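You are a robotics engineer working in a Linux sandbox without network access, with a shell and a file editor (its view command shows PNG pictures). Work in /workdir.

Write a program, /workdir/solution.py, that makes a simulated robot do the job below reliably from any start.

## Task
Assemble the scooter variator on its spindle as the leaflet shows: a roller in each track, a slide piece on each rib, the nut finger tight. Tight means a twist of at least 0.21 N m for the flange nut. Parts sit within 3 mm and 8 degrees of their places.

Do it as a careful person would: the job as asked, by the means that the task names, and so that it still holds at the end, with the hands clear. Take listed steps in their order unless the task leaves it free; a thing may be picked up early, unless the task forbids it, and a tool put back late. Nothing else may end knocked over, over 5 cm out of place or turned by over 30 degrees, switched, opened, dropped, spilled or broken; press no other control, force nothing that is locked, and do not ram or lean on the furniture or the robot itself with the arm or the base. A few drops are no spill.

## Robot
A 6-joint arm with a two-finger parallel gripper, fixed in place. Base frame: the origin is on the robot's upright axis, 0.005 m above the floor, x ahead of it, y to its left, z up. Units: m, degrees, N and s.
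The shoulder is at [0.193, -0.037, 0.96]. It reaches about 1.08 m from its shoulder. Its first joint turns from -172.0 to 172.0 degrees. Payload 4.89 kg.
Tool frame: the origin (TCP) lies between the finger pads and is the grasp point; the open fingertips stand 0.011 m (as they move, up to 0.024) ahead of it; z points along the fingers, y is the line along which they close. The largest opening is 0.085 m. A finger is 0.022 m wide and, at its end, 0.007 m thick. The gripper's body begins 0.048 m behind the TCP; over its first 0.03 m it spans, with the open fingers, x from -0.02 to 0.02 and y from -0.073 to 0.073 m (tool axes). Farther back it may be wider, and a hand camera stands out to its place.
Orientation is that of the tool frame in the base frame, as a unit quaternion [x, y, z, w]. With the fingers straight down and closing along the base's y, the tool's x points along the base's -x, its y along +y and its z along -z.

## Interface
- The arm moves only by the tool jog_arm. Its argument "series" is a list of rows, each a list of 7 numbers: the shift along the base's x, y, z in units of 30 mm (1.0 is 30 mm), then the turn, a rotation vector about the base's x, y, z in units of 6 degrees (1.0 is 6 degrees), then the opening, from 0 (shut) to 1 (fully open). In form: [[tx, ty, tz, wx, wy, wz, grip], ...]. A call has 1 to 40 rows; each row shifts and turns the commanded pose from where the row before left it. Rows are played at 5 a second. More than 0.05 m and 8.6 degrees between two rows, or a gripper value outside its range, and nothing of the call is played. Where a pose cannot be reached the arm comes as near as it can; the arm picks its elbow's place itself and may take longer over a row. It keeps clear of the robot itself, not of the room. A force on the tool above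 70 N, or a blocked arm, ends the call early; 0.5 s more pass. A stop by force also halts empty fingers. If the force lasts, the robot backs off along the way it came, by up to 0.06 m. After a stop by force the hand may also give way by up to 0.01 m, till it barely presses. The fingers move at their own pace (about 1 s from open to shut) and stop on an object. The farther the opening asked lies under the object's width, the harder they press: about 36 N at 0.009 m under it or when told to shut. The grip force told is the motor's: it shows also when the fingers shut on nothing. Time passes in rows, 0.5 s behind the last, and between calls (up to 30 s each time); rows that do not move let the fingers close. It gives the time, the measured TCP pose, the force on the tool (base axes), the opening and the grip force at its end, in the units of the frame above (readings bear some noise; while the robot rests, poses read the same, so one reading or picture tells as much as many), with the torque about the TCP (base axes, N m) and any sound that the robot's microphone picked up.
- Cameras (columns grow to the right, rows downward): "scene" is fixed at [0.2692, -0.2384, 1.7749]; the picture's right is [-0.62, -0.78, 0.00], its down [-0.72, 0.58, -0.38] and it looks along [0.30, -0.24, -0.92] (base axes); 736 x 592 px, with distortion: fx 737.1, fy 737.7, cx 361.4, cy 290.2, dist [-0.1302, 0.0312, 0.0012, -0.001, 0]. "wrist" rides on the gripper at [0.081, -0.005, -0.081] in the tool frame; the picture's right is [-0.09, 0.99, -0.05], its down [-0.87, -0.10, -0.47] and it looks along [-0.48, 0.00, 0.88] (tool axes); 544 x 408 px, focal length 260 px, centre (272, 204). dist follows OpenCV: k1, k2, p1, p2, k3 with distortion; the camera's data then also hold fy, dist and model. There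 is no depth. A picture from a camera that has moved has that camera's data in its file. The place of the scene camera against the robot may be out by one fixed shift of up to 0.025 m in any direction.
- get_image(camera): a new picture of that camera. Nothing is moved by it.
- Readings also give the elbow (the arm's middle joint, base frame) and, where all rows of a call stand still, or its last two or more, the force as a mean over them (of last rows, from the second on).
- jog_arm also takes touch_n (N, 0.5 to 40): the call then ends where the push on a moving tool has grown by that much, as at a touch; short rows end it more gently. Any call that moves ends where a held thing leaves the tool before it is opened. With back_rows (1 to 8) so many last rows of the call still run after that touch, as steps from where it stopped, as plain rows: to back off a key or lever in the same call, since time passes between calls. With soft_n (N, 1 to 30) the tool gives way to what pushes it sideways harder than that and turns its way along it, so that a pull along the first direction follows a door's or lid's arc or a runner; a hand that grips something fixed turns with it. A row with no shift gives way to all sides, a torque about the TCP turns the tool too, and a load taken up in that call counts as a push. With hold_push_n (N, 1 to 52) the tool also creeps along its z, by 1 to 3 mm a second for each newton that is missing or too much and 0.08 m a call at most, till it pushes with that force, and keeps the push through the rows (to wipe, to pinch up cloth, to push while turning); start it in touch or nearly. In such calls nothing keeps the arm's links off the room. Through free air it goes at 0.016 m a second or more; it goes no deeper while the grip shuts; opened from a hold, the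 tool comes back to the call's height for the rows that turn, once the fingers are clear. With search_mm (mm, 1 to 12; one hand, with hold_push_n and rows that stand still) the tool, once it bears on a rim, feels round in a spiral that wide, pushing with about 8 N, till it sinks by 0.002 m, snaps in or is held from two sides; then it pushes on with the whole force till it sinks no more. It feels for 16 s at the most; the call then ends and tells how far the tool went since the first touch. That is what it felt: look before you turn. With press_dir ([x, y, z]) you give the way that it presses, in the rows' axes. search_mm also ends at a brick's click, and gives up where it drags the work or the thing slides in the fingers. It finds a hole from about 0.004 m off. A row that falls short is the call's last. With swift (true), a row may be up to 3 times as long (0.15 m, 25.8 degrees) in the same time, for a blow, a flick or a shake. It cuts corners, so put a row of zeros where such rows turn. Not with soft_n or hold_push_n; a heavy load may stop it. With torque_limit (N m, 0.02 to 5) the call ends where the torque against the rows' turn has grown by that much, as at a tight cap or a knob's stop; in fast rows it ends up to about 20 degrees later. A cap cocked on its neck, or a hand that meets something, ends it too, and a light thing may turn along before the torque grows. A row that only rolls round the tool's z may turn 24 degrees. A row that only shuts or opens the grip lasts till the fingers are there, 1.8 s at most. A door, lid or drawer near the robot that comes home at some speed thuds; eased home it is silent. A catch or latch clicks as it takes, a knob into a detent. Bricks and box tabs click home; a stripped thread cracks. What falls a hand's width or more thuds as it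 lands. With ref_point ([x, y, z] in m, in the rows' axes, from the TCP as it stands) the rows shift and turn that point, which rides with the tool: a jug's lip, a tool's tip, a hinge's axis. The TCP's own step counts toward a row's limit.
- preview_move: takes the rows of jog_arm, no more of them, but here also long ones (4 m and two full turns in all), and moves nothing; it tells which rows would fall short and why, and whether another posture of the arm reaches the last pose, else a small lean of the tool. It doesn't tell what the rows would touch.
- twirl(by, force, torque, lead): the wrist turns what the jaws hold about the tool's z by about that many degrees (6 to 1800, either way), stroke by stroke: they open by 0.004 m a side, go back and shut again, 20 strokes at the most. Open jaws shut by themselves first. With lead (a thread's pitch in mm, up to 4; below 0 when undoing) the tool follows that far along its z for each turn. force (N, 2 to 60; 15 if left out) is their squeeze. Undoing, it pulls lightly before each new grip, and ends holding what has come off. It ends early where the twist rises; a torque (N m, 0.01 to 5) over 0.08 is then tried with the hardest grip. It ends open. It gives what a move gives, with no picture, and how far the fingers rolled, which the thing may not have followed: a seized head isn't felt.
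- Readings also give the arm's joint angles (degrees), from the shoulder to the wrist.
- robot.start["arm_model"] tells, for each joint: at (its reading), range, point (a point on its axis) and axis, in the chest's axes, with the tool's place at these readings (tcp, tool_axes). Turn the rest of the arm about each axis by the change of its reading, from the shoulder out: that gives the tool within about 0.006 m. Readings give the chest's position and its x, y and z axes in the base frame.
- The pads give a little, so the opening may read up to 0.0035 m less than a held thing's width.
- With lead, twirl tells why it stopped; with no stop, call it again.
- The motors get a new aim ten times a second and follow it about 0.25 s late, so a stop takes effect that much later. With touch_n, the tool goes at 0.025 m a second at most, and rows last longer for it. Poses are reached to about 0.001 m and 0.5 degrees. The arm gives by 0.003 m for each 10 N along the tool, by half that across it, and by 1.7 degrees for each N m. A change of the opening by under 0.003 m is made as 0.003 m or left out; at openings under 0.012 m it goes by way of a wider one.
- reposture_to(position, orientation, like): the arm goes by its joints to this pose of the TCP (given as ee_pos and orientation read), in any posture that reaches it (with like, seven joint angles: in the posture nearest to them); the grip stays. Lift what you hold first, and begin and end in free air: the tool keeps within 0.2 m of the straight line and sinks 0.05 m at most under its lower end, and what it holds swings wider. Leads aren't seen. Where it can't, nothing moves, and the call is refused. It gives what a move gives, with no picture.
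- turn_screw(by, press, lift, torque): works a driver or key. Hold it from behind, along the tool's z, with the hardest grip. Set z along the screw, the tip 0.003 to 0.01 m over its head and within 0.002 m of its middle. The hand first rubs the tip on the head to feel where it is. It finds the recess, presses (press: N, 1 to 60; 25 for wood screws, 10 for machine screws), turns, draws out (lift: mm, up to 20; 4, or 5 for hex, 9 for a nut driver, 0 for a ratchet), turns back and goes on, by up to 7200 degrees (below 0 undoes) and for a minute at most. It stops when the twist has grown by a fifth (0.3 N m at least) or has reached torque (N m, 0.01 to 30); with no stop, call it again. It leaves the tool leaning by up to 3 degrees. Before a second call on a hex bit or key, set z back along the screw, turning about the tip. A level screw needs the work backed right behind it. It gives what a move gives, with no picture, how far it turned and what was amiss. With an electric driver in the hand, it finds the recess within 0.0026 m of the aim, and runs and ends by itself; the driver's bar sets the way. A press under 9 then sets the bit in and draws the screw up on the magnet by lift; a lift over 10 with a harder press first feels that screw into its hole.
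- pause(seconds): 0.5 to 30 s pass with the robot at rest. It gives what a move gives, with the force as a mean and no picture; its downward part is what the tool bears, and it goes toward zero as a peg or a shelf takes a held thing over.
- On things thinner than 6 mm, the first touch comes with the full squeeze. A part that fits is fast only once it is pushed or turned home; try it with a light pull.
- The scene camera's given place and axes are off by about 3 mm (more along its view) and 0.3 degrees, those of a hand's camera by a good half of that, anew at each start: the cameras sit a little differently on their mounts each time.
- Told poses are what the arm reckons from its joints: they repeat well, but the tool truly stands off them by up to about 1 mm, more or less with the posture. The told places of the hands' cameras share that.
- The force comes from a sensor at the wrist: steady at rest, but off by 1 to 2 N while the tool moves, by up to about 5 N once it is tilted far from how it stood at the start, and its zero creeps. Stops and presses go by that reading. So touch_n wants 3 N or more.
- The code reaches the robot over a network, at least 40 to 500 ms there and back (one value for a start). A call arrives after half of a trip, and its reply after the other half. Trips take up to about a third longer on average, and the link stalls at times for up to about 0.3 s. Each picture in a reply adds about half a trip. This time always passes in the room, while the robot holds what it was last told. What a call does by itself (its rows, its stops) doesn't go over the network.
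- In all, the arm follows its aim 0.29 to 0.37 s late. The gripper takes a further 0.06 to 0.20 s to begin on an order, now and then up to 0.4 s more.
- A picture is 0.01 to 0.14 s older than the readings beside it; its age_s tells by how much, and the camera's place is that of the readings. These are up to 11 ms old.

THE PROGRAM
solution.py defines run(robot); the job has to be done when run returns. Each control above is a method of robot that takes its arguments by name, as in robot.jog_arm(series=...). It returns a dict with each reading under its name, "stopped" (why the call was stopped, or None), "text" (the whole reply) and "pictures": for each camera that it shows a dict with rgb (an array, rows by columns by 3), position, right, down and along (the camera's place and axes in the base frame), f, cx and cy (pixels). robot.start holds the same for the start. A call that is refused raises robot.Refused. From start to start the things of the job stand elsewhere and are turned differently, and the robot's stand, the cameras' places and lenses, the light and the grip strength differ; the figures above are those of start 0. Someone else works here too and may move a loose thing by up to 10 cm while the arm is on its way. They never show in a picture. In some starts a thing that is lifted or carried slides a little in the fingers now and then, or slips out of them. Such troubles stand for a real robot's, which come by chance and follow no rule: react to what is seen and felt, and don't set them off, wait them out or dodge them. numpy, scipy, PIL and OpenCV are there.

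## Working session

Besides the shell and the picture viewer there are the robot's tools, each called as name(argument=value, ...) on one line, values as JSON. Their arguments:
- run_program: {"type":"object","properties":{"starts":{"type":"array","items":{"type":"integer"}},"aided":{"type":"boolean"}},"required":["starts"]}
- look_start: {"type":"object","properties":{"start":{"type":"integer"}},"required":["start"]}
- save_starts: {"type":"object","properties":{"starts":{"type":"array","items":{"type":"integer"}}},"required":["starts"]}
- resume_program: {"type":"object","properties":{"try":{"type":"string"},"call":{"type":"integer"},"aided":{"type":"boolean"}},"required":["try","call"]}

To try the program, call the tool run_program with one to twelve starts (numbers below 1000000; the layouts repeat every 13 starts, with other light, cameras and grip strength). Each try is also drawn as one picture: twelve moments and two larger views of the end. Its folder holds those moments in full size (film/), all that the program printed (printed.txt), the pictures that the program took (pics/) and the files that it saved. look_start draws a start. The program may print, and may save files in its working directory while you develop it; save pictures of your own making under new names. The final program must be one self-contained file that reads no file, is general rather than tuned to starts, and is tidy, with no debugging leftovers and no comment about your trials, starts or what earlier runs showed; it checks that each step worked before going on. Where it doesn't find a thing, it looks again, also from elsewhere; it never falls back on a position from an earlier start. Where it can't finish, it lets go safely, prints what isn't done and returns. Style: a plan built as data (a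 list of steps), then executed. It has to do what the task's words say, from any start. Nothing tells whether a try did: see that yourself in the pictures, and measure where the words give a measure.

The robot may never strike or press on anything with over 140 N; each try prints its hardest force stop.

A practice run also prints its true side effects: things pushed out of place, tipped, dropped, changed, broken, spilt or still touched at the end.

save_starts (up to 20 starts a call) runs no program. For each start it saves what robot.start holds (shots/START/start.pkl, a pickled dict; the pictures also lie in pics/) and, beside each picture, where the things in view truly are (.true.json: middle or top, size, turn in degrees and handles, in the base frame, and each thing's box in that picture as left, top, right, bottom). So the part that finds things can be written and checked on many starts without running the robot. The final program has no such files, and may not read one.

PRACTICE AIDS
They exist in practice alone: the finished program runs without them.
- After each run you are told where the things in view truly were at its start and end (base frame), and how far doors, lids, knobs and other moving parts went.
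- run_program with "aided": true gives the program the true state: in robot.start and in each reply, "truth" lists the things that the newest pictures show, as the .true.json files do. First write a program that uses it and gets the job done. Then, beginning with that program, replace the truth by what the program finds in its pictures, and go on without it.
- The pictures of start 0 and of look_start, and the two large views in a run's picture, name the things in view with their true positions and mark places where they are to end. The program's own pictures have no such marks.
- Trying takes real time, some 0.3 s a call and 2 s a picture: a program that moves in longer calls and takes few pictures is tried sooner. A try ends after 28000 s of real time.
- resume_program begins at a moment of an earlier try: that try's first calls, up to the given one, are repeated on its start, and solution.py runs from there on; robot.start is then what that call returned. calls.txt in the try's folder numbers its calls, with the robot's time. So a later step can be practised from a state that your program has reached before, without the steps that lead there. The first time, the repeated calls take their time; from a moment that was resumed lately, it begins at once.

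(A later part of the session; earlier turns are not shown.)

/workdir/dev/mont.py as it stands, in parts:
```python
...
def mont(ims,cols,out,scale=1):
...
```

```bash
cd /workdir; cat > dev/ba0.py <<'E'
import cv2,pickle,numpy as np,sys,time
from scipy.spatial.transform import Rotation as Rot
from scipy.optimize import least_squares
sys.path.insert(0,'/workdir')
from dev.cam import *; from dev.mont import mont
S=pickle.load(open(sys.argv[1]+'/shots.pkl','rb'))
P=[s['pictures']['wrist'] for s in S]; del P[12]
mont([p['rgb'][...,::-1] for p in P[:12]],4,'v/a.png',0.8)
sift=cv2.SIFT_create(contrastThreshold=0.008,enable_precise_upscale=True)
G=[cv2.cvtColor(p['rgb'],cv2.COLOR_RGB2GRAY) for p in P]
mask=np.full(G[0].shape,255,np.uint8); mask[270:]=0
K=[sift.detectAndCompute(g,mask) for g in G]; print([len(k[0]) for k in K])
C=np.array([[p['right'],p['down'],p['along']] for p in P]); C=Rot.from_matrix(C).as_matrix(); O=np.array([p['position'] for p in P]); f=P[0]['f']
M=[]
bf=cv2.BFMatcher()
for i in range(len(P)):
    for j in range(i):
        for a,b in bf.knnMatch(K[i][1],K[j][1],2):
            if a.distance<0.7*b.distance: M.append((i,j,*K[i][0][a.queryIdx].pt,*K[j][0][a.trainIdx].pt))
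M=np.array(M); print(len(M))
def res(x,M,full=False):
    I=M[:,0].astype(int);J=M[:,1].astype(int)
    dR=Rot.from_rotvec(x[3:6]*1e-3).as_matrix(); Cc=dR@C; Oc=O+np.einsum('nij,i->nj',C,x[:3]*1e-3)
    if len(x)>9:
        y=x[9:].reshape(-1,6); Oc=Oc+y[:,:3]*1e-3; Cc=Rot.from_rotvec(y[:,3:]*1e-3).as_matrix()@Cc
    def ray(I,u):
        d=np.c_[(u-[272+x[7],204+x[8]])/(f+x[6]),np.ones(len(u))]; return np.einsum('ni,nij->nj',d,Cc[I])
    a=ray(I,M[:,2:4]);b=ray(J,M[:,4:6]); n=np.cross(a,b); nn=np.linalg.norm(n,axis=1); t=Oc[J]-Oc[I]
    sa=(np.cross(t,b)*n).sum(1)/nn**2; sb=(np.cross(t,a)*n).sum(1)/nn**2
    r=(t*n).sum(1)/nn/np.hypot(sa,sb)*f
    if full: return r,Oc[I]+a*sa[:,None],sa,sb
    return np.r_[r,x[9:]*0.3,x[6:9]*W]
W=np.array([0.01,0.01,0.01])
r,X,sa,sb=res(np.zeros(9),M,True); ok=(abs(r)<6)&(sa>.05)&(sb>.05)&(sa<.6); M=M[ok]; print(len(M))
for W in (np.array([100,100,100.]),np.array([.01,.01,.01])):
    s=least_squares(res,np.zeros(9),args=(M,),loss='cauchy',f_scale=0.3); print(s.x.round(2),np.median(abs(s.fun))*1.48)
s2=least_squares(res,np.r_[s.x,np.zeros(6*len(P))],args=(M,),loss='cauchy',f_scale=0.3); print(s2.x[:9].round(2),np.median(abs(s2.fun))*1.48); print(s2.x[9:].reshape(-1,6).round(2))
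r,X,sa,sb=res(s.x,M,True); h,e=np.histogram(X[:,2],np.arange(0.738,0.76,0.0005)); print(list(zip(e.round(4).tolist(),h.tolist())))
E
python3 dev/ba0.py runs/005_start3
```

```text
[756, 653, 860, 922, 679, 776, 297, 407, 483, 482, 346, 326, 557, 483, 693, 685, 559, 677]
4196
2812
[-2.28 -0.49 -1.33  2.49 -1.15  4.13  0.   -0.49 -0.  ] 0.4474376357825095
[-2.27  0.1  -2.13  2.34 -1.1   4.21  2.19 -0.46  0.54] 0.42212412711552016
[-1.84  2.15 -7.58 11.16 -0.64  1.35  7.65 -0.07  2.63] 0.32924467798403173
[[ 7.200e-01 -3.800e-01 -2.000e-02 -1.100e-01  7.400e-01  1.500e-01]
 [ 1.800e-01  5.600e-01 -1.000e-01  2.800e-01  4.700e-01  1.300e-01]
 [-7.100e-01  1.000e-01  6.000e-02 -2.500e-01 -2.200e-01 -6.800e-01]
 [-4.100e-01 -1.060e+00 -4.000e-02 -1.200e-01 -2.600e-01 -1.150e+00]
 [-6.000e-02 -1.040e+00  2.900e-01 -4.400e-01  1.000e-01  9.200e-01]
 [ 6.900e-01 -5.700e-01  4.000e-02 -1.800e-01 -1.200e-01  2.100e-01]
 [-7.000e-02  4.100e-01 -3.900e-01  7.000e-02 -2.000e-02  4.100e-01]
 [-1.600e-01  3.400e-01  1.200e-01  2.000e-02 -7.000e-02  3.500e-01]
 [ 2.700e-01  3.100e-01  8.000e-02 -2.700e-01  3.600e-01 -1.900e-01]
 [-3.100e-01  1.100e-01 -1.500e-01  1.730e+00  5.500e-01 -3.800e-01]
 [-2.400e-01 -2.500e-01  4.000e-02 -1.180e+00 -3.600e-01  1.700e-01]
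 [-5.800e-01  3.000e-01 -2.100e-01  4.700e-01 -5.600e-01  7.200e-01]
 [ 2.000e-01 -3.600e-01  5.200e-01 -1.006e+01 -4.000e-02 -4.000e-01]
 [-2.400e-01 -1.430e+00 -1.300e-01  4.500e-01 -1.000e-02 -2.300e-01]
 [ 6.700e-01  2.000e-01  3.800e-01 -1.115e+01  1.800e-01  1.700e-01]
 [ 1.820e+00 -8.000e-02 -1.600e-01  4.600e-01 -1.000e-02 -6.600e-01]
 [-5.000e-02  7.400e-01  2.900e-01 -1.005e+01 -2.900e-01 -5.700e-01]
 [-1.100e-01  3.900e-01 -8.800e-01  9.010e+00 -1.500e-01  1.130e+00]]
[(0.738, 4), (0.7385, 8), (0.739, 6), (0.7395, 3), (0.74, 5), (0.7405, 7), (0.741, 8), (0.7415, 11), (0.742, 16), (0.7425, 11), (0.743, 13), (0.7435, 24), (0.744, 27), (0.7445, 34), (0.745, 41), (0.7455, 33), (0.746, 27), (0.7465, 24), (0.747, 18), (0.7475, 22), (0.748, 26), (0.7485, 17), (0.749, 20), (0.7495, 7), (0.75, 21), (0.7505, 18), (0.751, 25), (0.7515, 26), (0.752, 34), (0.7525, 46), (0.753, 79), (0.7535, 100), (0.754, 256), (0.7545, 444), (0.755, 368), (0.7555, 193), (0.756, 127), (0.7565, 70), (0.757, 46), (0.7575, 48), (0.758, 41), (0.7585, 28), (0.759, 23), (0.7595, 14)]
```

View /workdir/v/a.png

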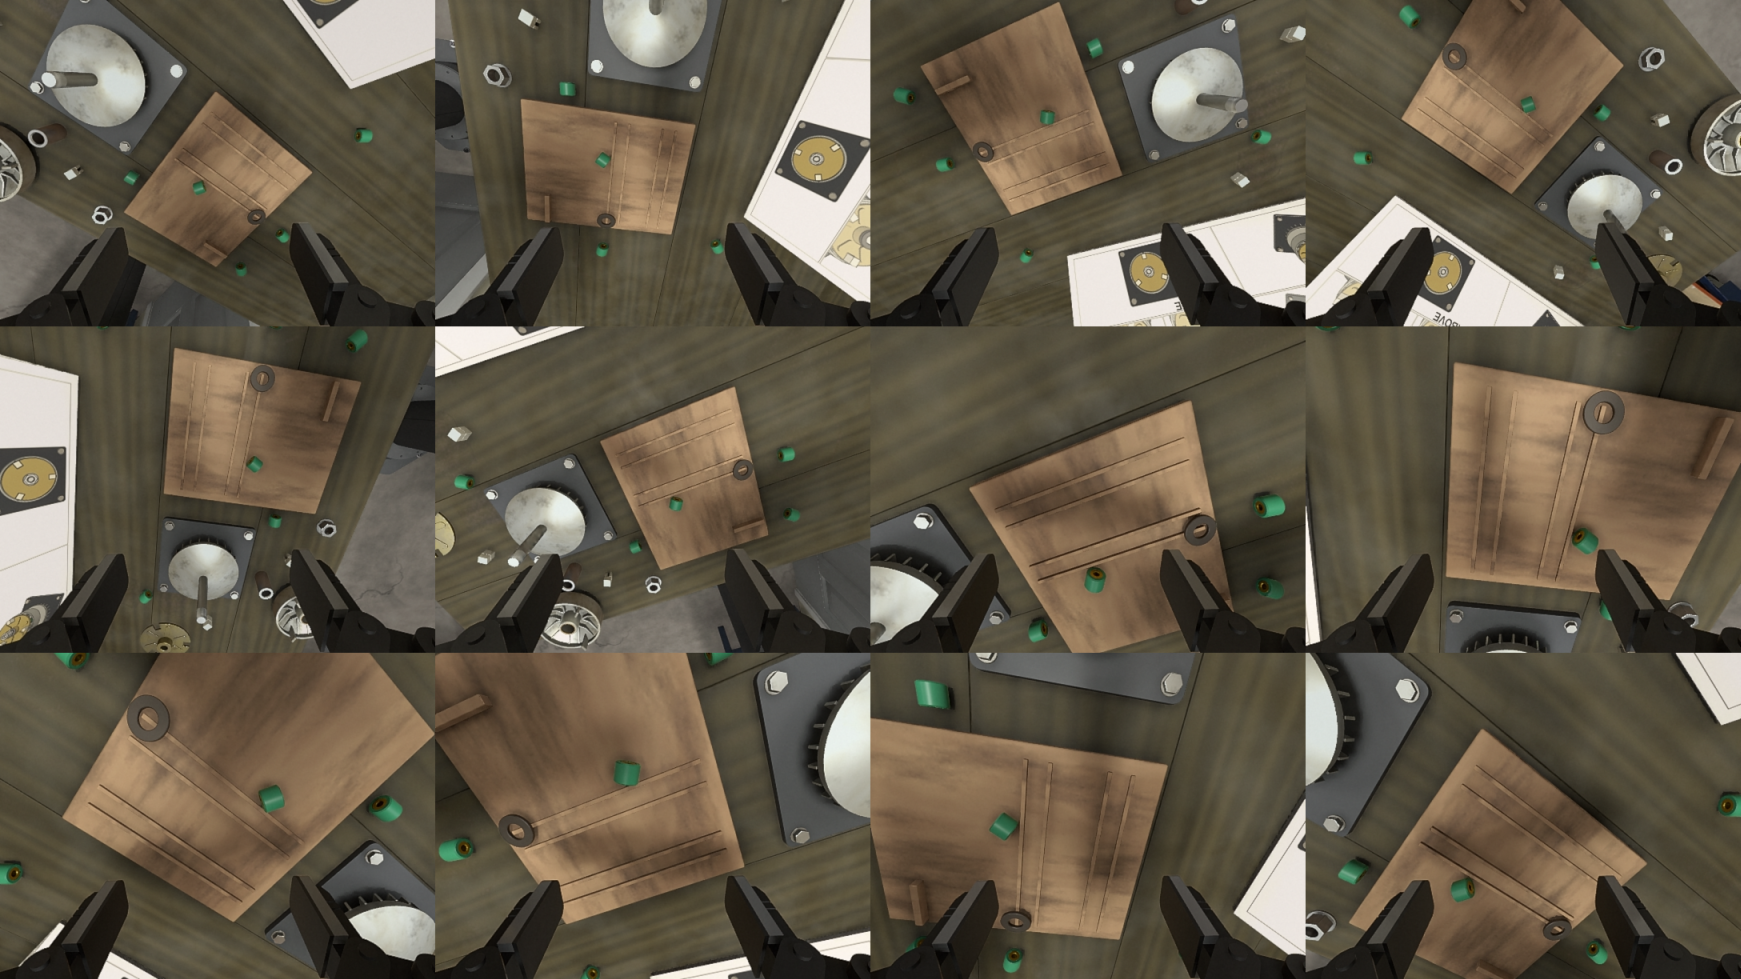

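```bash
cd /workdir; cat > dev/ba1.py <<'E'
import cv2,pickle,numpy as np,sys,time
from scipy.spatial.transform import Rotation as Rot
from scipy.optimize import least_squares
np.set_printoptions(suppress=True,linewidth=150)
sys.path.insert(0,'/workdir')
from dev.mont import mont
S=pickle.load(open(sys.argv[1]+'/shots.pkl','rb'))
P=[s['pictures']['wrist'] for s in S]; del P[12]
G=[np.log(cv2.cvtColor(p['rgb'],cv2.COLOR_RGB2GRAY).astype(np.float32)+8) for p in P]
dark=(np.max([p['rgb'].max(2) for p in P],0)<75).astype(np.uint8); dark[:200]=0
valid=1-cv2.dilate(dark,np.ones((21,21)))
C=np.array([[p['right'],p['down'],p['along']] for p in P]); C=Rot.from_matrix(C).as_matrix(); O=np.array([p['position'] for p in P]); f=P[0]['f']
N=len(P)
def cams(x):
    dR=Rot.from_rotvec(x[3:6]*1e-3).as_matrix(); Cc=dR@C; Oc=O+np.einsum('nij,i->nj',C,x[:3]*1e-3)
    if len(x)>12:
        y=x[12:].reshape(-1,6); Oc=Oc+y[:,:3]*1e-3; Cc=Rot.from_rotvec(y[:,3:]*1e-3).as_matrix()@Cc
    return Cc,Oc,f+x[6],np.array([271.5+x[7],203.5+x[8]])
def prj(c,i,X):
    d=(X-c[1][i])@c[0][i].T; return d[...,:2]/d[...,2:]*c[2]+c[3]
c0=np.array([0.72,-0.04]); ang=np.radians(-11); ex=np.array([np.cos(ang),np.sin(ang)]); ey=np.array([-ex[1],ex[0]])
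res=0.0005
def world(x,u):
    xy=c0+(u[...,:1]-190)*res*ex+(u[...,1:]-150)*res*ey
    return np.concatenate([xy,(0.7547+x[9]*1e-3+(xy-c0)@x[10:12]*1e-3)[...,None]],-1)
U=np.stack(np.meshgrid(np.arange(380.),np.arange(300.)),-1)
x=np.zeros(12); x[:6]=[-2.28,-0.49,-1.33,2.49,-1.15,4.13]
pts=U[20:-19:20,20:-19:20].reshape(-1,2).astype(np.float32)
for it in range(4):
    c=cams(x); W=[];V=[]
    for i in range(N):
        u=prj(c,i,world(x,U)).astype(np.float32)
        w=cv2.remap(G[i],u[...,0],u[...,1],cv2.INTER_CUBIC,borderMode=cv2.BORDER_REPLICATE); v=cv2.remap(valid,u[...,0],u[...,1],cv2.INTER_NEAREST)
        w=cv2.GaussianBlur(w,(0,0),1.5)-cv2.GaussianBlur(w,(0,0),6)
        W.append(np.tanh(w/0.06)); V.append(cv2.erode(v,np.ones((9,9))))
    W=np.array(W);V=np.array(V)
    ref=(W*V).sum(0)/np.maximum(V.sum(0),1)
    gx=cv2.Sobel(ref,-1,1,0)/8; gy=cv2.Sobel(ref,-1,0,1)/8
    var=cv2.GaussianBlur((((W-ref)**2*V).sum(0)/np.maximum(V.sum(0),1)),(0,0),2); wt=1/(var+0.003)**1.5
    obs=[]
    for i in range(N):
        e=(W[i]-ref)
        B=lambda a:cv2.blur(a,(31,31))[pts[:,1].astype(int),pts[:,0].astype(int)]
        H=np.stack([B(gx*gx*wt),B(gx*gy*wt),B(gx*gy*wt),B(gy*gy*wt)],-1).reshape(-1,2,2); b=np.stack([B(gx*e*wt),B(gy*e*wt)],-1)
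        d=-np.linalg.solve(H,b[...,None])[...,0]; ok=B(V[i].astype(float))>0.99
        for k in np.where(ok)[0]: obs.append((i,k,*prj(c,i,world(x,pts[k]+d[k]))))
    obs=np.array(obs); I=obs[:,0].astype(int);K=obs[:,1].astype(int)
    def r(x,pw,full=False):
        c=cams(x); d=np.einsum('ni,nij->nj',np.c_[(obs[:,2:]-c[3])/c[2],np.ones(len(I))],c[0][I]); o=c[1][I]
        n=np.r_[-x[10:12]*1e-3,1]; p0=np.r_[c0,0.7547+x[9]*1e-3]
        X=(o+d*(((p0-o)@n)/(d@n))[:,None])[:,:2]*1e3
        m=np.stack([np.bincount(K,X[:,j])/np.maximum(np.bincount(K),1) for j in (0,1)],-1)
        if full: return X-m[K]
        return np.r_[(X-m[K]).ravel(),x[6:9]*pw,x[12:]*0.3]
    s=least_squares(r,x,args=(1000,),loss='soft_l1',f_scale=0.1); x=s.x; print(x.round(2),np.median(abs(s.fun))*1.48)
e=r(x,0,True)
for i in range(N): print(i,(I==i).sum(),np.median(e[I==i],0).round(2),(np.median(abs(e[I==i]-np.median(e[I==i],0)),0)*1.48).round(2))
s=least_squares(r,x,args=(0.001,),loss='soft_l1',f_scale=0.1); print(s.x.round(2),np.median(abs(s.fun))*1.48)
mont([((w*v+1)*127).astype(np.uint8) for w,v in list(zip(W,V))[::3]]+[((ref+1)*127).astype(np.uint8)],4,'v/a.png')
E
python3 dev/ba1.py runs/005_start3
```

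```text
[-2.4  -0.45 -1.14  0.19 -1.48  3.37  0.    0.    0.   -0.26  0.78 -1.68] 0.2501782982352955
[-2.39 -0.45 -1.13  0.15 -1.46  3.36  0.    0.    0.   -0.25  1.11 -1.73] 0.2493849541466443
[-2.39 -0.45 -1.13  0.15 -1.46  3.36  0.    0.    0.   -0.25  1.14 -1.75] 0.2511416296015102
[-2.39 -0.45 -1.13  0.15 -1.46  3.36  0.    0.    0.   -0.24  1.15 -1.75] 0.25120584227238396
0 252 [-0.03  0.11] [0.24 0.11]
1 249 [-0.04 -0.18] [0.23 0.12]
2 252 [ 0.11 -0.3 ] [0.21 0.1 ]
3 237 [-0.2  -0.01] [0.25 0.11]
4 252 [-0.05 -0.14] [0.17 0.11]
5 248 [-0.21 -0.27] [0.32 0.11]
6 196 [-0.24  0.09] [0.43 0.13]
7 216 [0.15 0.05] [0.27 0.13]
8 220 [0.04 0.03] [0.31 0.14]
9 206 [0.35 0.1 ] [0.34 0.1 ]
10 209 [0.07 0.15] [0.19 0.13]
11 179 [0.21 0.17] [0.36 0.11]
12 196 [-0.18  0.13] [0.22 0.1 ]
13 247 [-0.05  0.2 ] [0.21 0.16]
14 242 [-0.03  0.11] [0.22 0.12]
15 168 [ 0.23 -0.06] [0.54 0.18]
16 202 [-0.03  0.01] [0.15 0.12]
17 243 [ 0.06 -0.01] [0.31 0.13]
[-2.31  0.04 -1.91  3.48 -1.55  2.94  1.77  0.15  1.39  0.12  0.73 -1.92] 0.2310380557253177
```

View /workdir/v/a.png

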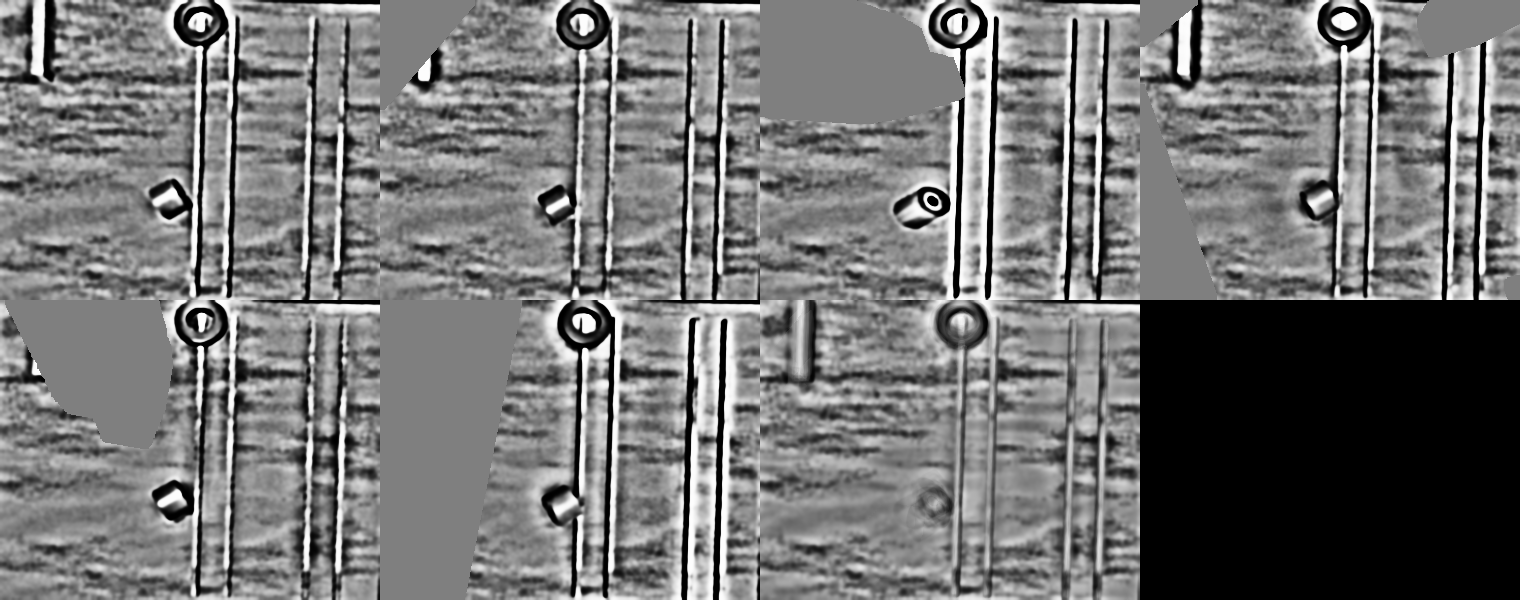

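```bash
cd /workdir; python3 - <<'E'
s=open('dev/ba1.py').read()
s=s.replace("N=len(P)","""N=len(P)
E=np.array([s['arm']['ee_pos'] for s in S]); E=np.delete(E,12,0); off=np.einsum('nij,nj->ni',C,O-E).mean(0); O2=E+np.einsum('nij,i->nj',C,off); al=float(sys.argv[2]); O=O*(1-al)+O2*al""")
s=s.replace("args=(1000,)","args=(np.array([.001,1,1]),)").replace("for i in range(N): print(i,(I==i).sum(),np.median(e[I==i],0).round(2),(np.median(abs(e[I==i]-np.median(e[I==i],0)),0)*1.48).round(2))","m=np.array([np.median(e[I==i],0) for i in range(N)]); print(m.std(0),m[:6].std(0),m[6:12].std(0))")
open('dev/ba2.py','w').write(s)
E
for a in 0 0.5 1; do python3 dev/ba2.py runs/005_start3 $a | tail -3; done
```

```text
[-2.31  0.05 -1.95  3.47 -1.56  2.93  1.85  0.15  1.39  0.14  0.65 -1.95] 0.22856068678836436
[0.14994011 0.11165254] [0.10177237 0.16329985] [0.1836192  0.03989033]
[-2.31  0.05 -1.95  3.52 -1.59  2.93  1.86  0.16  1.42  0.14  0.65 -1.95] 0.22851398606834208
[-2.25 -0.37 -1.87  3.14 -0.9   2.49  1.19  0.03  0.94 -0.22  0.58 -1.97] 0.2013238358032129
[0.11252535 0.08920762] [0.09426218 0.1139741 ] [0.10230766 0.06259083]
[-2.25 -0.36 -1.87  3.19 -0.91  2.49  1.2   0.04  0.96 -0.21  0.57 -1.98] 0.20098948233712463
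[-2.19 -0.75 -1.75  2.53 -0.19  2.11  0.45 -0.11  0.42 -0.51  0.61 -2.31] 0.1976900018675906
[0.10144484 0.09601038] [0.09378414 0.08519908] [0.07371063 0.09392499]
[-2.19 -0.75 -1.75  2.57 -0.18  2.11  0.45 -0.12  0.44 -0.51  0.61 -2.32] 0.19787288398414574
```

```bash
cd /workdir; cat > dev/meas.py <<'E'
import cv2,pickle,numpy as np,sys
from scipy.spatial.transform import Rotation as Rot
from scipy.optimize import least_squares
np.set_printoptions(suppress=True,linewidth=150)
sys.path.insert(0,'/workdir')
from dev.mont import mont
X=np.array([-2.2,-0.65,-1.8,2.7,-0.4,2.2])
class V:
    def __init__(s,d):
        p=d['pictures']['wrist']; C=Rot.from_matrix(np.array([p['right'],p['down'],p['along']])).as_matrix()
        O=0.3*p['position']+0.7*(d['arm']['ee_pos']+np.array([6.23,-42.73,-102.87])@C*1e-3)
        s.o=(O+X[:3]@C*1e-3)*1e3; s.C=Rot.from_rotvec(X[3:]*1e-3).as_matrix()@C; s.f=p['f']+.6; s.c=np.array([271.45,204.05])
        s.rgb=p['rgb']; s.I=cv2.GaussianBlur(p['rgb'].astype(np.float32),(0,0),0.6); s.tag=d['tag']
    def prj(s,P):
        d=(P-s.o)@s.C.T; return d[...,:2]/d[...,2:]*s.f+s.c
A=[V(d) for d in pickle.load(open('runs/004_start3/shots.pkl','rb'))]
B=[V(d) for d in pickle.load(open('runs/005_start3/shots.pkl','rb'))]
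def circ(r,z,a0=0,a1=360,n=48):
    a=np.radians(np.linspace(a0,a1,n,endpoint=False)); return np.c_[r*np.cos(a),r*np.sin(a),a*0+z,-np.sin(a),np.cos(a),a*0]
def line(a,b,n=8):
    a=np.array(a,float);b=np.array(b,float); t=np.linspace(.12,.88,n)[:,None]; return np.c_[a+(b-a)*t,np.tile((b-a)/np.linalg.norm(b-a),(n,1))]
def rot(E,a):
    R=Rot.from_euler('z',a,degrees=True).as_matrix(); return np.c_[E[:,:3]@R.T,E[:,3:]@R.T]
def fit(model,par,views,fixed=(),spans=(4,3,2,1.5,1.5),out=None,half=60,zoom=3,cols=4):
    keys=[k for k in par if k not in fixed]; par=dict(par)
    def world(p,v):
        az=np.degrees(np.arctan2(v.o[1]-par['y'],v.o[0]-par['x']))-par['yaw']
        E=rot(np.vstack(model(type('P',(),p),az)),p['yaw']); return E[:,:3]+[p['x'],p['y'],p['z']],E[:,3:]
    for sp in spans:
        obs=[]
        for v in views:
            P,T=world(par,v); u=v.prj(P); t=v.prj(P+T*.1)-u; t/=np.linalg.norm(t,axis=1)[:,None]; n=np.c_[-t[:,1],t[:,0]]
            k=np.arange(-sp-.5,sp+.51,.125); q=(u[:,None]+n[:,None]*k[:,None]).astype(np.float32)
            I=cv2.remap(v.I,q[...,0],q[...,1],cv2.INTER_CUBIC); g=np.linalg.norm(I[:,8:]-I[:,:-8],axis=2); j=g.argmax(1); w=np.minimum(g.max(1)/12,1)*(j>0)*(j<g.shape[1]-1)
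            obs.append((u+n*k[4:-4][j][:,None],n,w))
        x0=np.array([par[k] for k in keys],float)
        def r(x):
            p={**par,**dict(zip(keys,x))}
            return np.concatenate([((v.prj(world(p,v)[0])-o[0])*o[1]).sum(1)*o[2] for v,o in zip(views,obs)]+[(x-x0)*.1])
        s=least_squares(r,x0,loss='cauchy',f_scale=sp/4); par.update(zip(keys,s.x))
    print({k:round(float(v),2) for k,v in par.items()})
    ims=[]
    for v in views:
        u=v.prj(world(par,v)[0]); c=(u.min(0)+u.max(0))/2; h=max(np.ptp(u,axis=0))/2+8; z=half*zoom/h
        im=cv2.warpAffine(v.rgb[...,::-1],np.array([[z,0,(h-c[0])*z],[0,z,(h-c[1])*z]]),(2*half*zoom,)*2,flags=cv2.INTER_CUBIC)
        im=(255*(im/255)**0.7).astype(np.uint8)
        for q in (u-c+h)*z: cv2.circle(im,(int(round(q[0])),int(round(q[1]))),1,(0,0,255),-1)
        ims.append(im)
    if out: mont(ims,cols,out)
    return par,ims
E
cat > dev/m1.py <<'E'
from meas import *
ZT=744.4
def pulley(p,az):
    E=[circ(p.R,p.h),circ(p.Ri,p.h),circ(p.r,p.hh),circ(p.ri,p.hh)]
    for k in range(3):
        for sg in(-1,1): E.append(rot(line([p.a,sg*p.t,p.hr],[p.b,sg*p.t,p.hr]),120*k))
        for x in (p.a,p.b): E.append(rot(line([x,-p.t,p.hr],[x,p.t,p.hr],3),120*k))
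    for k in range(6):
        for y in(-p.w,p.w,-p.w2,p.w2):
            E.append(rot(line([24,y,p.z1],[40,y,p.z2]),60*k+30)); E.append(rot(line([15,y,p.z0],[21,y,p.z0],3),60*k+30))
    return E
P,i1=fit(pulley,dict(x=629,y=222,z=ZT,yaw=181,R=47.5,Ri=44.5,h=24,r=13.5,ri=10.5,hh=32,a=34,b=42.5,t=1.3,hr=39,w=7.2,w2=8.7,z0=11,z1=12,z2=22),A[8:11],fixed=('z',),spans=(6,4,3,2,1.5,1.5),half=100)
def base(p,az):
    E=[circ(p.R,p.h),circ(p.rt,p.H,n=20)]
    for sg in(-1,1): E.append(rot(line([0,sg*p.r,40],[0,sg*p.r,p.H-15]),az))
    for k in range(4):
        E.append(rot(line([p.w,-55,p.t],[p.w,55,p.t],16),90*k)); E.append(rot(circ(p.rb,p.hb,n=12)+[p.b,p.b,0,0,0,0],90*k))
    return E
P,i2=fit(base,dict(x=785,y=141,z=ZT,yaw=-10,R=47.5,h=25,rt=5.5,r=6.2,H=90,w=67,t=6,b=55.5,rb=5.5,hb=11),B[:6],fixed=('z',),spans=(8,8,6,4,3,2,1.5,1.5),half=100)
mont(i1+i2[::2],3,'v/a.png')
E
python3 dev/m1.py
```

```text
{'x': 628.7, 'y': 221.48, 'z': 744.4, 'yaw': 181.36, 'R': 46.34, 'Ri': 44.81, 'h': 22.54, 'r': 12.82, 'ri': 10.01, 'hh': 32.07, 'a': 33.11, 'b': 45.2, 't': -0.65, 'hr': 39.12, 'w': 7.12, 'w2': 7.12, 'z0': 11.31, 'z1': 13.58, 'z2': 24.18}
{'x': 781.83, 'y': 135.19, 'z': 744.4, 'yaw': -9.45, 'R': 47.47, 'h': 28.65, 'rt': 4.81, 'r': 5.79, 'H': 98.11, 'w': 63.95, 't': 4.75, 'b': 54.14, 'rb': 5.21, 'hb': 9.86}
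```

View /workdir/v/a.png

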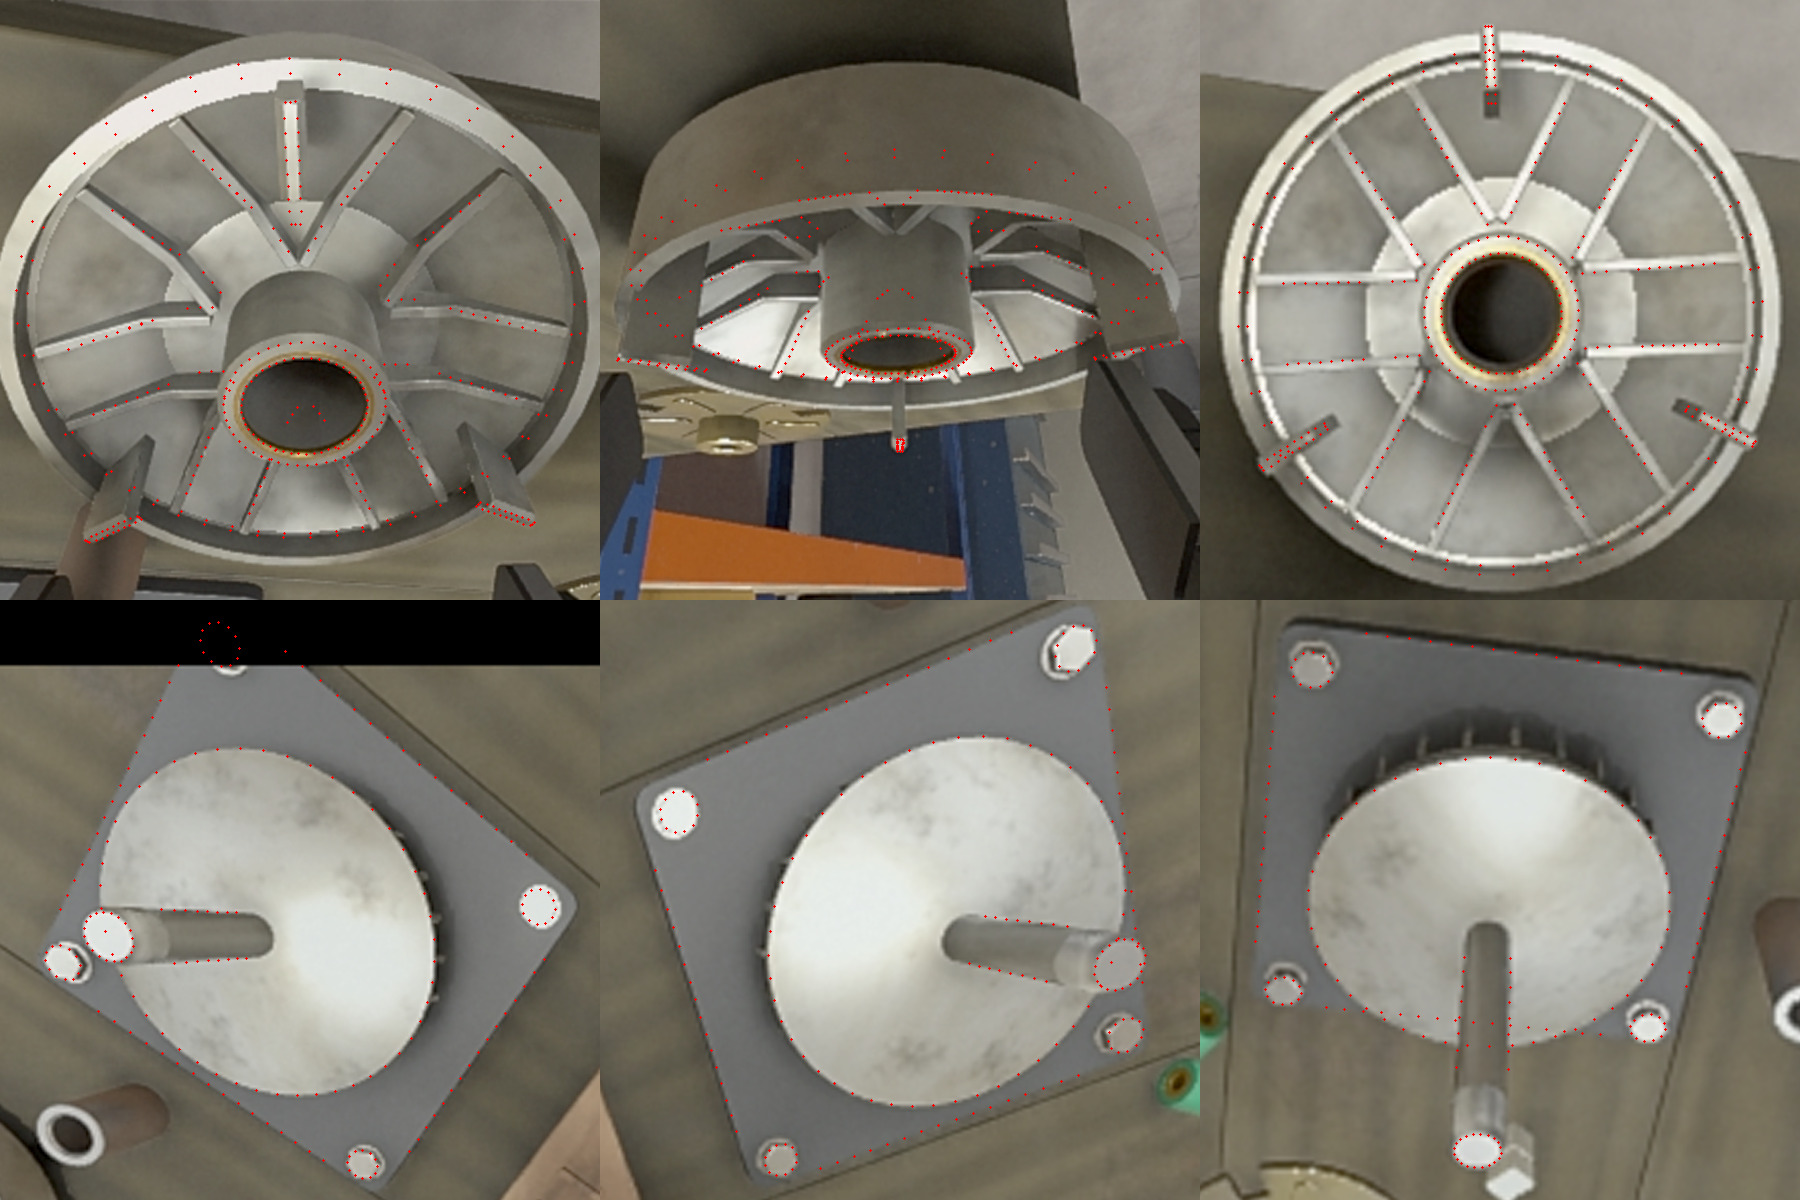

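```bash
cd /workdir; cat > dev/m2.py <<'E'
from meas import *
ZT=744.4
def pulley(p,az):
    E=[circ(p.R,p.h),circ(p.Ri,p.h),circ(p.r,p.hh),circ(p.ri,p.hh),circ(p.rf,p.hf),circ(p.rg,p.hg)]
    for k in range(3):
        for sg in(-1,1): E.append(rot(line([p.a,sg*p.t,p.hr],[p.b,sg*p.t,p.hr]),120*k)); E.append(rot(line([p.a,sg*p.t,20],[p.a,sg*p.t,p.hr]),120*k))
        for x in (p.a,p.b): E.append(rot(line([x,-p.t,p.hr],[x,p.t,p.hr],3),120*k))
    for k in range(6):
        for y in(-p.w,p.w,-p.w2,p.w2):
            E.append(rot(line([25,y,p.z1],[40,y,p.z2]),60*k+30)); E.append(rot(line([15,y,p.z0],[21,y,p.z0],3),60*k+30))
    return E
P,i1=fit(pulley,dict(x=628.7,y=221.5,z=ZT,yaw=181.3,R=47.5,Ri=44.5,h=26,r=13,ri=10,hh=32,a=33.5,b=42.5,t=1.3,hr=39,w=7.1,w2=8.6,z0=11.5,z1=12,z2=20.5,rf=26,hf=8,rg=44.5,hg=19),[A[8],A[10]],fixed=('z',),spans=(2.5,2,1.5,1.5,1,1),half=100)
def nut(p,az):
    E=[circ(p.R,p.hf,az-100,az+100,24),circ(p.ri,p.h,n=24)]
    for k in range(6): E.append(rot(line([p.a,-p.a*.577,p.h],[p.a,p.a*.577,p.h],5),60*k+30))
    return E
P,i2=fit(nut,dict(x=612,y=83,z=ZT,yaw=-162,R=12.4,hf=2,ri=6.2,h=12.8,a=8.8),A[5:7],fixed=('z',),half=50)
def bush(p,az):
    return [circ(p.R,p.h),circ(p.ri,p.h2,az+120,az+240,n=16),circ(p.ri2,p.h,az-60,az+60,16)]+[rot(line([0,sg*p.r,3],[0,sg*p.r,30]),az+sg*-12) for sg in(-1,1)]
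P,i3=fit(bush,dict(x=696,y=168,z=ZT,yaw=0,R=9.6,r=9.9,h=34.4,ri=6.4,ri2=6.5,h2=33.5),[A[7],A[14],A[16]],fixed=('z','yaw'),half=50)
def piece(p,az):
    E=[line([sx*p.a,-p.b,p.h],[sx*p.a,p.b,p.h]) for sx in(-1,1)]+[line([-p.a,sy*p.b,p.h],[p.a,sy*p.b,p.h]) for sy in(-1,1)]
    if np.cos(np.radians(az))>.5:
        E+=[line([p.a,sy*p.b,2],[p.a,sy*p.b,p.h]) for sy in(-1,1)]+[line([p.a,sy*p.s,2],[p.a,sy*p.s,p.hs]) for sy in(-1,1)]+[line([p.a,-p.s,p.hs],[p.a,p.s,p.hs],3)]
    return E
P,i4=fit(piece,dict(x=917,y=156,z=ZT,yaw=104,a=5.9,b=4.9,h=16.8,s=1.7,hs=10),[A[4],A[25],A[18]],fixed=('z',),half=50)
def plate(p,az):
    E=[circ(p.r,p.h,n=24),circ(p.ri,p.h,n=16)]
    for k in range(3):
        E+=[rot(e,120*k+30) for e in (circ(p.R,p.t,10,110,20),line([p.n,-p.w,p.t2],[p.n,p.w,p.t2],4),line([p.n,-p.w,p.t2],[p.R,-p.w,p.t],4),line([p.n,p.w,p.t2],[p.R,p.w,p.t],4))]
    return E
print([(i,v.prj(np.array([771,330,750.])).round(),np.linalg.norm(v.o-[771,330,750]).round()) for i,v in enumerate(A) if i in(3,11,12)])
P,i5=fit(plate,dict(x=771,y=330,z=ZT,yaw=138,R=43,t=2,t2=3,r=12.4,ri=6.4,h=13.8,n=30,w=5.4),[A[11],A[12]],fixed=('z',),half=100)
mont(i1+i5,2,'v/a.png'); mont(i2+i3+i4,4,'v/b.png')
E
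python3 dev/m2.py
```

```text
{'x': 628.64, 'y': 221.49, 'z': 744.4, 'yaw': 181.32, 'R': 48.24, 'Ri': 43.71, 'h': 26.48, 'r': 12.81, 'ri': 10.03, 'hh': 32.21, 'a': 32.33, 'b': 43.34, 't': 1.1, 'hr': 37.53, 'w': 7.21, 'w2': 8.85, 'z0': 11.25, 'z1': 12.84, 'z2': 20.91, 'rf': 25.79, 'hf': 10.66, 'rg': 46.09, 'hg': 18.05}
{'x': 611.53, 'y': 82.77, 'z': 744.4, 'yaw': -179.5, 'R': 12.43, 'hf': 0.93, 'ri': 6.34, 'h': 12.2, 'a': 9.71}
{'x': 695.91, 'y': 168.31, 'z': 744.4, 'yaw': 0.0, 'R': 9.9, 'r': 9.98, 'h': 33.2, 'ri': 6.04, 'ri2': 7.01, 'h2': 33.03}
{'x': 916.54, 'y': 155.42, 'z': 744.4, 'yaw': 104.47, 'a': 6.02, 'b': 4.98, 'h': 15.79, 's': 1.72, 'hs': 8.79}
[(3, array([430., 227.]), np.float64(128.0)), (11, array([359., 181.]), np.float64(172.0)), (12, array([416., 193.]), np.float64(116.0))]
{'x': 770.39, 'y': 330.15, 'z': 744.4, 'yaw': 137.72, 'R': 43.4, 't': 2.39, 't2': 2.39, 'r': 12.47, 'ri': 6.46, 'h': 12.63, 'n': 31.08, 'w': 5.45}
```

View /workdir/v/a.png

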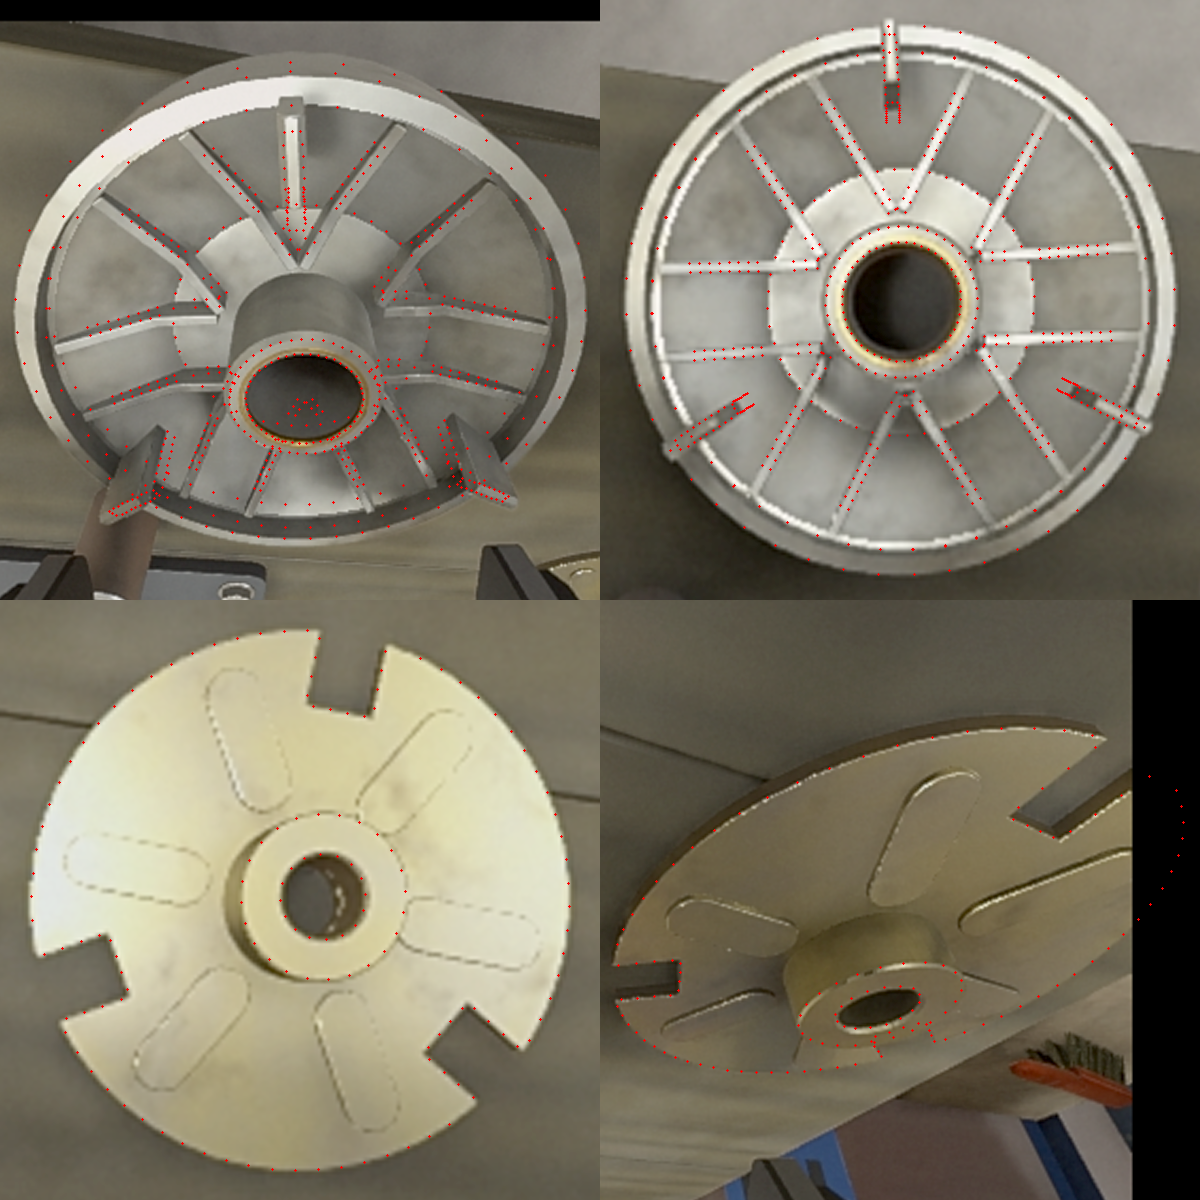

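View /workdir/v/b.png

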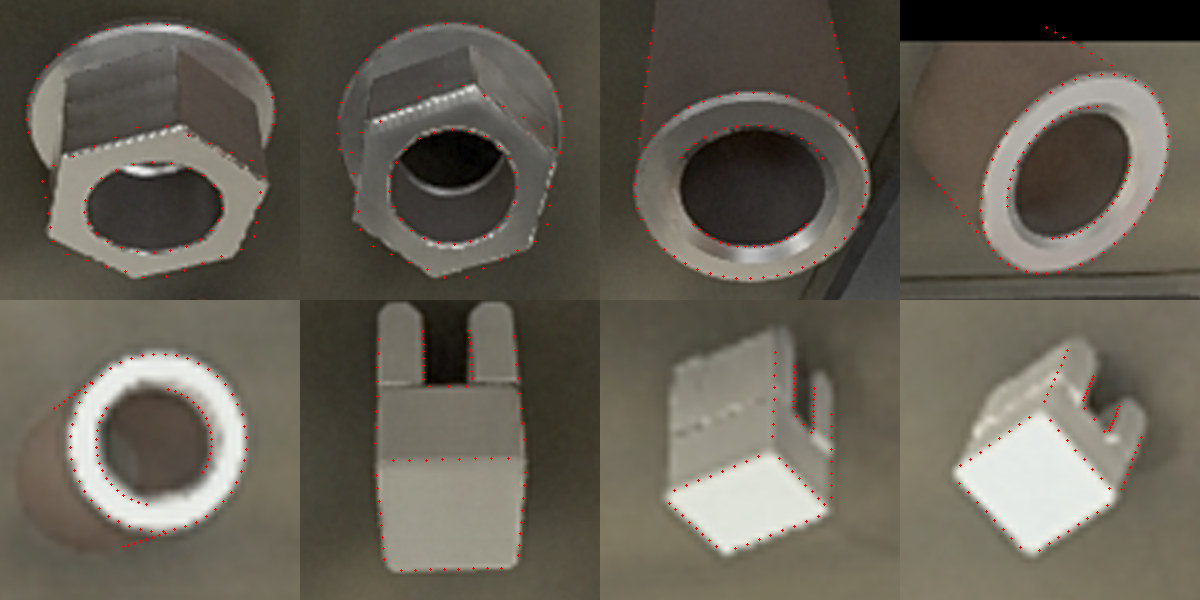

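```bash
cd /workdir; cat > dev/m3.py <<'E'
from meas import *
ZT=743.4
def pulley(p,az):
    E=[circ(p.R,p.h),circ(p.Ri,p.h),circ(p.r,p.hh),circ(p.ri,p.hh),circ(p.rf,p.hf,az-120,az+120),circ(p.rg,p.hg,az+60,az+300)]
    for k in range(3):
        for sg in(-1,1): E.append(rot(line([p.a,sg*p.t,p.hr],[p.b,sg*p.t,p.hr]),120*k)); E.append(rot(line([p.a,sg*p.t,18],[p.a,sg*p.t,p.hr]),120*k))
        for x in (p.a,p.b): E.append(rot(line([x,-p.t,p.hr],[x,p.t,p.hr],3),120*k))
    for k in range(6):
        for y in(-p.w,p.w,-p.w2,p.w2):
            E.append(rot(line([25,y,p.z1],[40,y,p.z2]),60*k+30)); E.append(rot(line([15,y,p.z0],[24,y,p.z0],4),60*k+30))
    return E
P,i1=fit(pulley,dict(x=628.7,y=221.5,z=ZT,yaw=181.3,R=47.6,Ri=44.5,h=27.5,r=13,ri=10,hh=33,a=35,b=43,t=1.3,hr=39.3,w=7.1,w2=8.6,z0=15.5,z1=15.5,z2=23.5,rf=26,hf=11.5,rg=44.5,hg=21),[A[8],A[10]],fixed=('z',),spans=(2.5,2,1.5,1.5,1,1),half=150)
def nut(p,az):
    E=[circ(p.R,p.hf,az-100,az+100,24),circ(p.ri,p.h,n=24)]
    for k in range(6): E.append(rot(line([p.a,-p.a*.577,p.h],[p.a,p.a*.577,p.h],5),60*k))
    return E
P,i2=fit(nut,dict(x=611.5,y=82.8,z=ZT,yaw=-162,R=12.4,hf=2,ri=6.2,h=12.8,a=8.8),A[5:7],fixed=('z',),half=50)
mont(i1,2,'v/a.png')
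E
python3 dev/m3.py
```

```text
{'x': 628.66, 'y': 221.47, 'z': 743.4, 'yaw': 181.35, 'R': 48.23, 'Ri': 45.16, 'h': 27.49, 'r': 12.81, 'ri': 10.04, 'hh': 33.2, 'a': 35.67, 'b': 44.06, 't': 1.5, 'hr': 39.15, 'w': 7.01, 'w2': 8.77, 'z0': 15.5, 'z1': 17.36, 'z2': 24.93, 'rf': 25.59, 'hf': 12.65, 'rg': 46.21, 'hg': 18.53}
{'x': 611.53, 'y': 82.81, 'z': 743.4, 'yaw': -161.73, 'R': 12.37, 'hf': 1.97, 'ri': 6.29, 'h': 13.22, 'a': 9.37}
```

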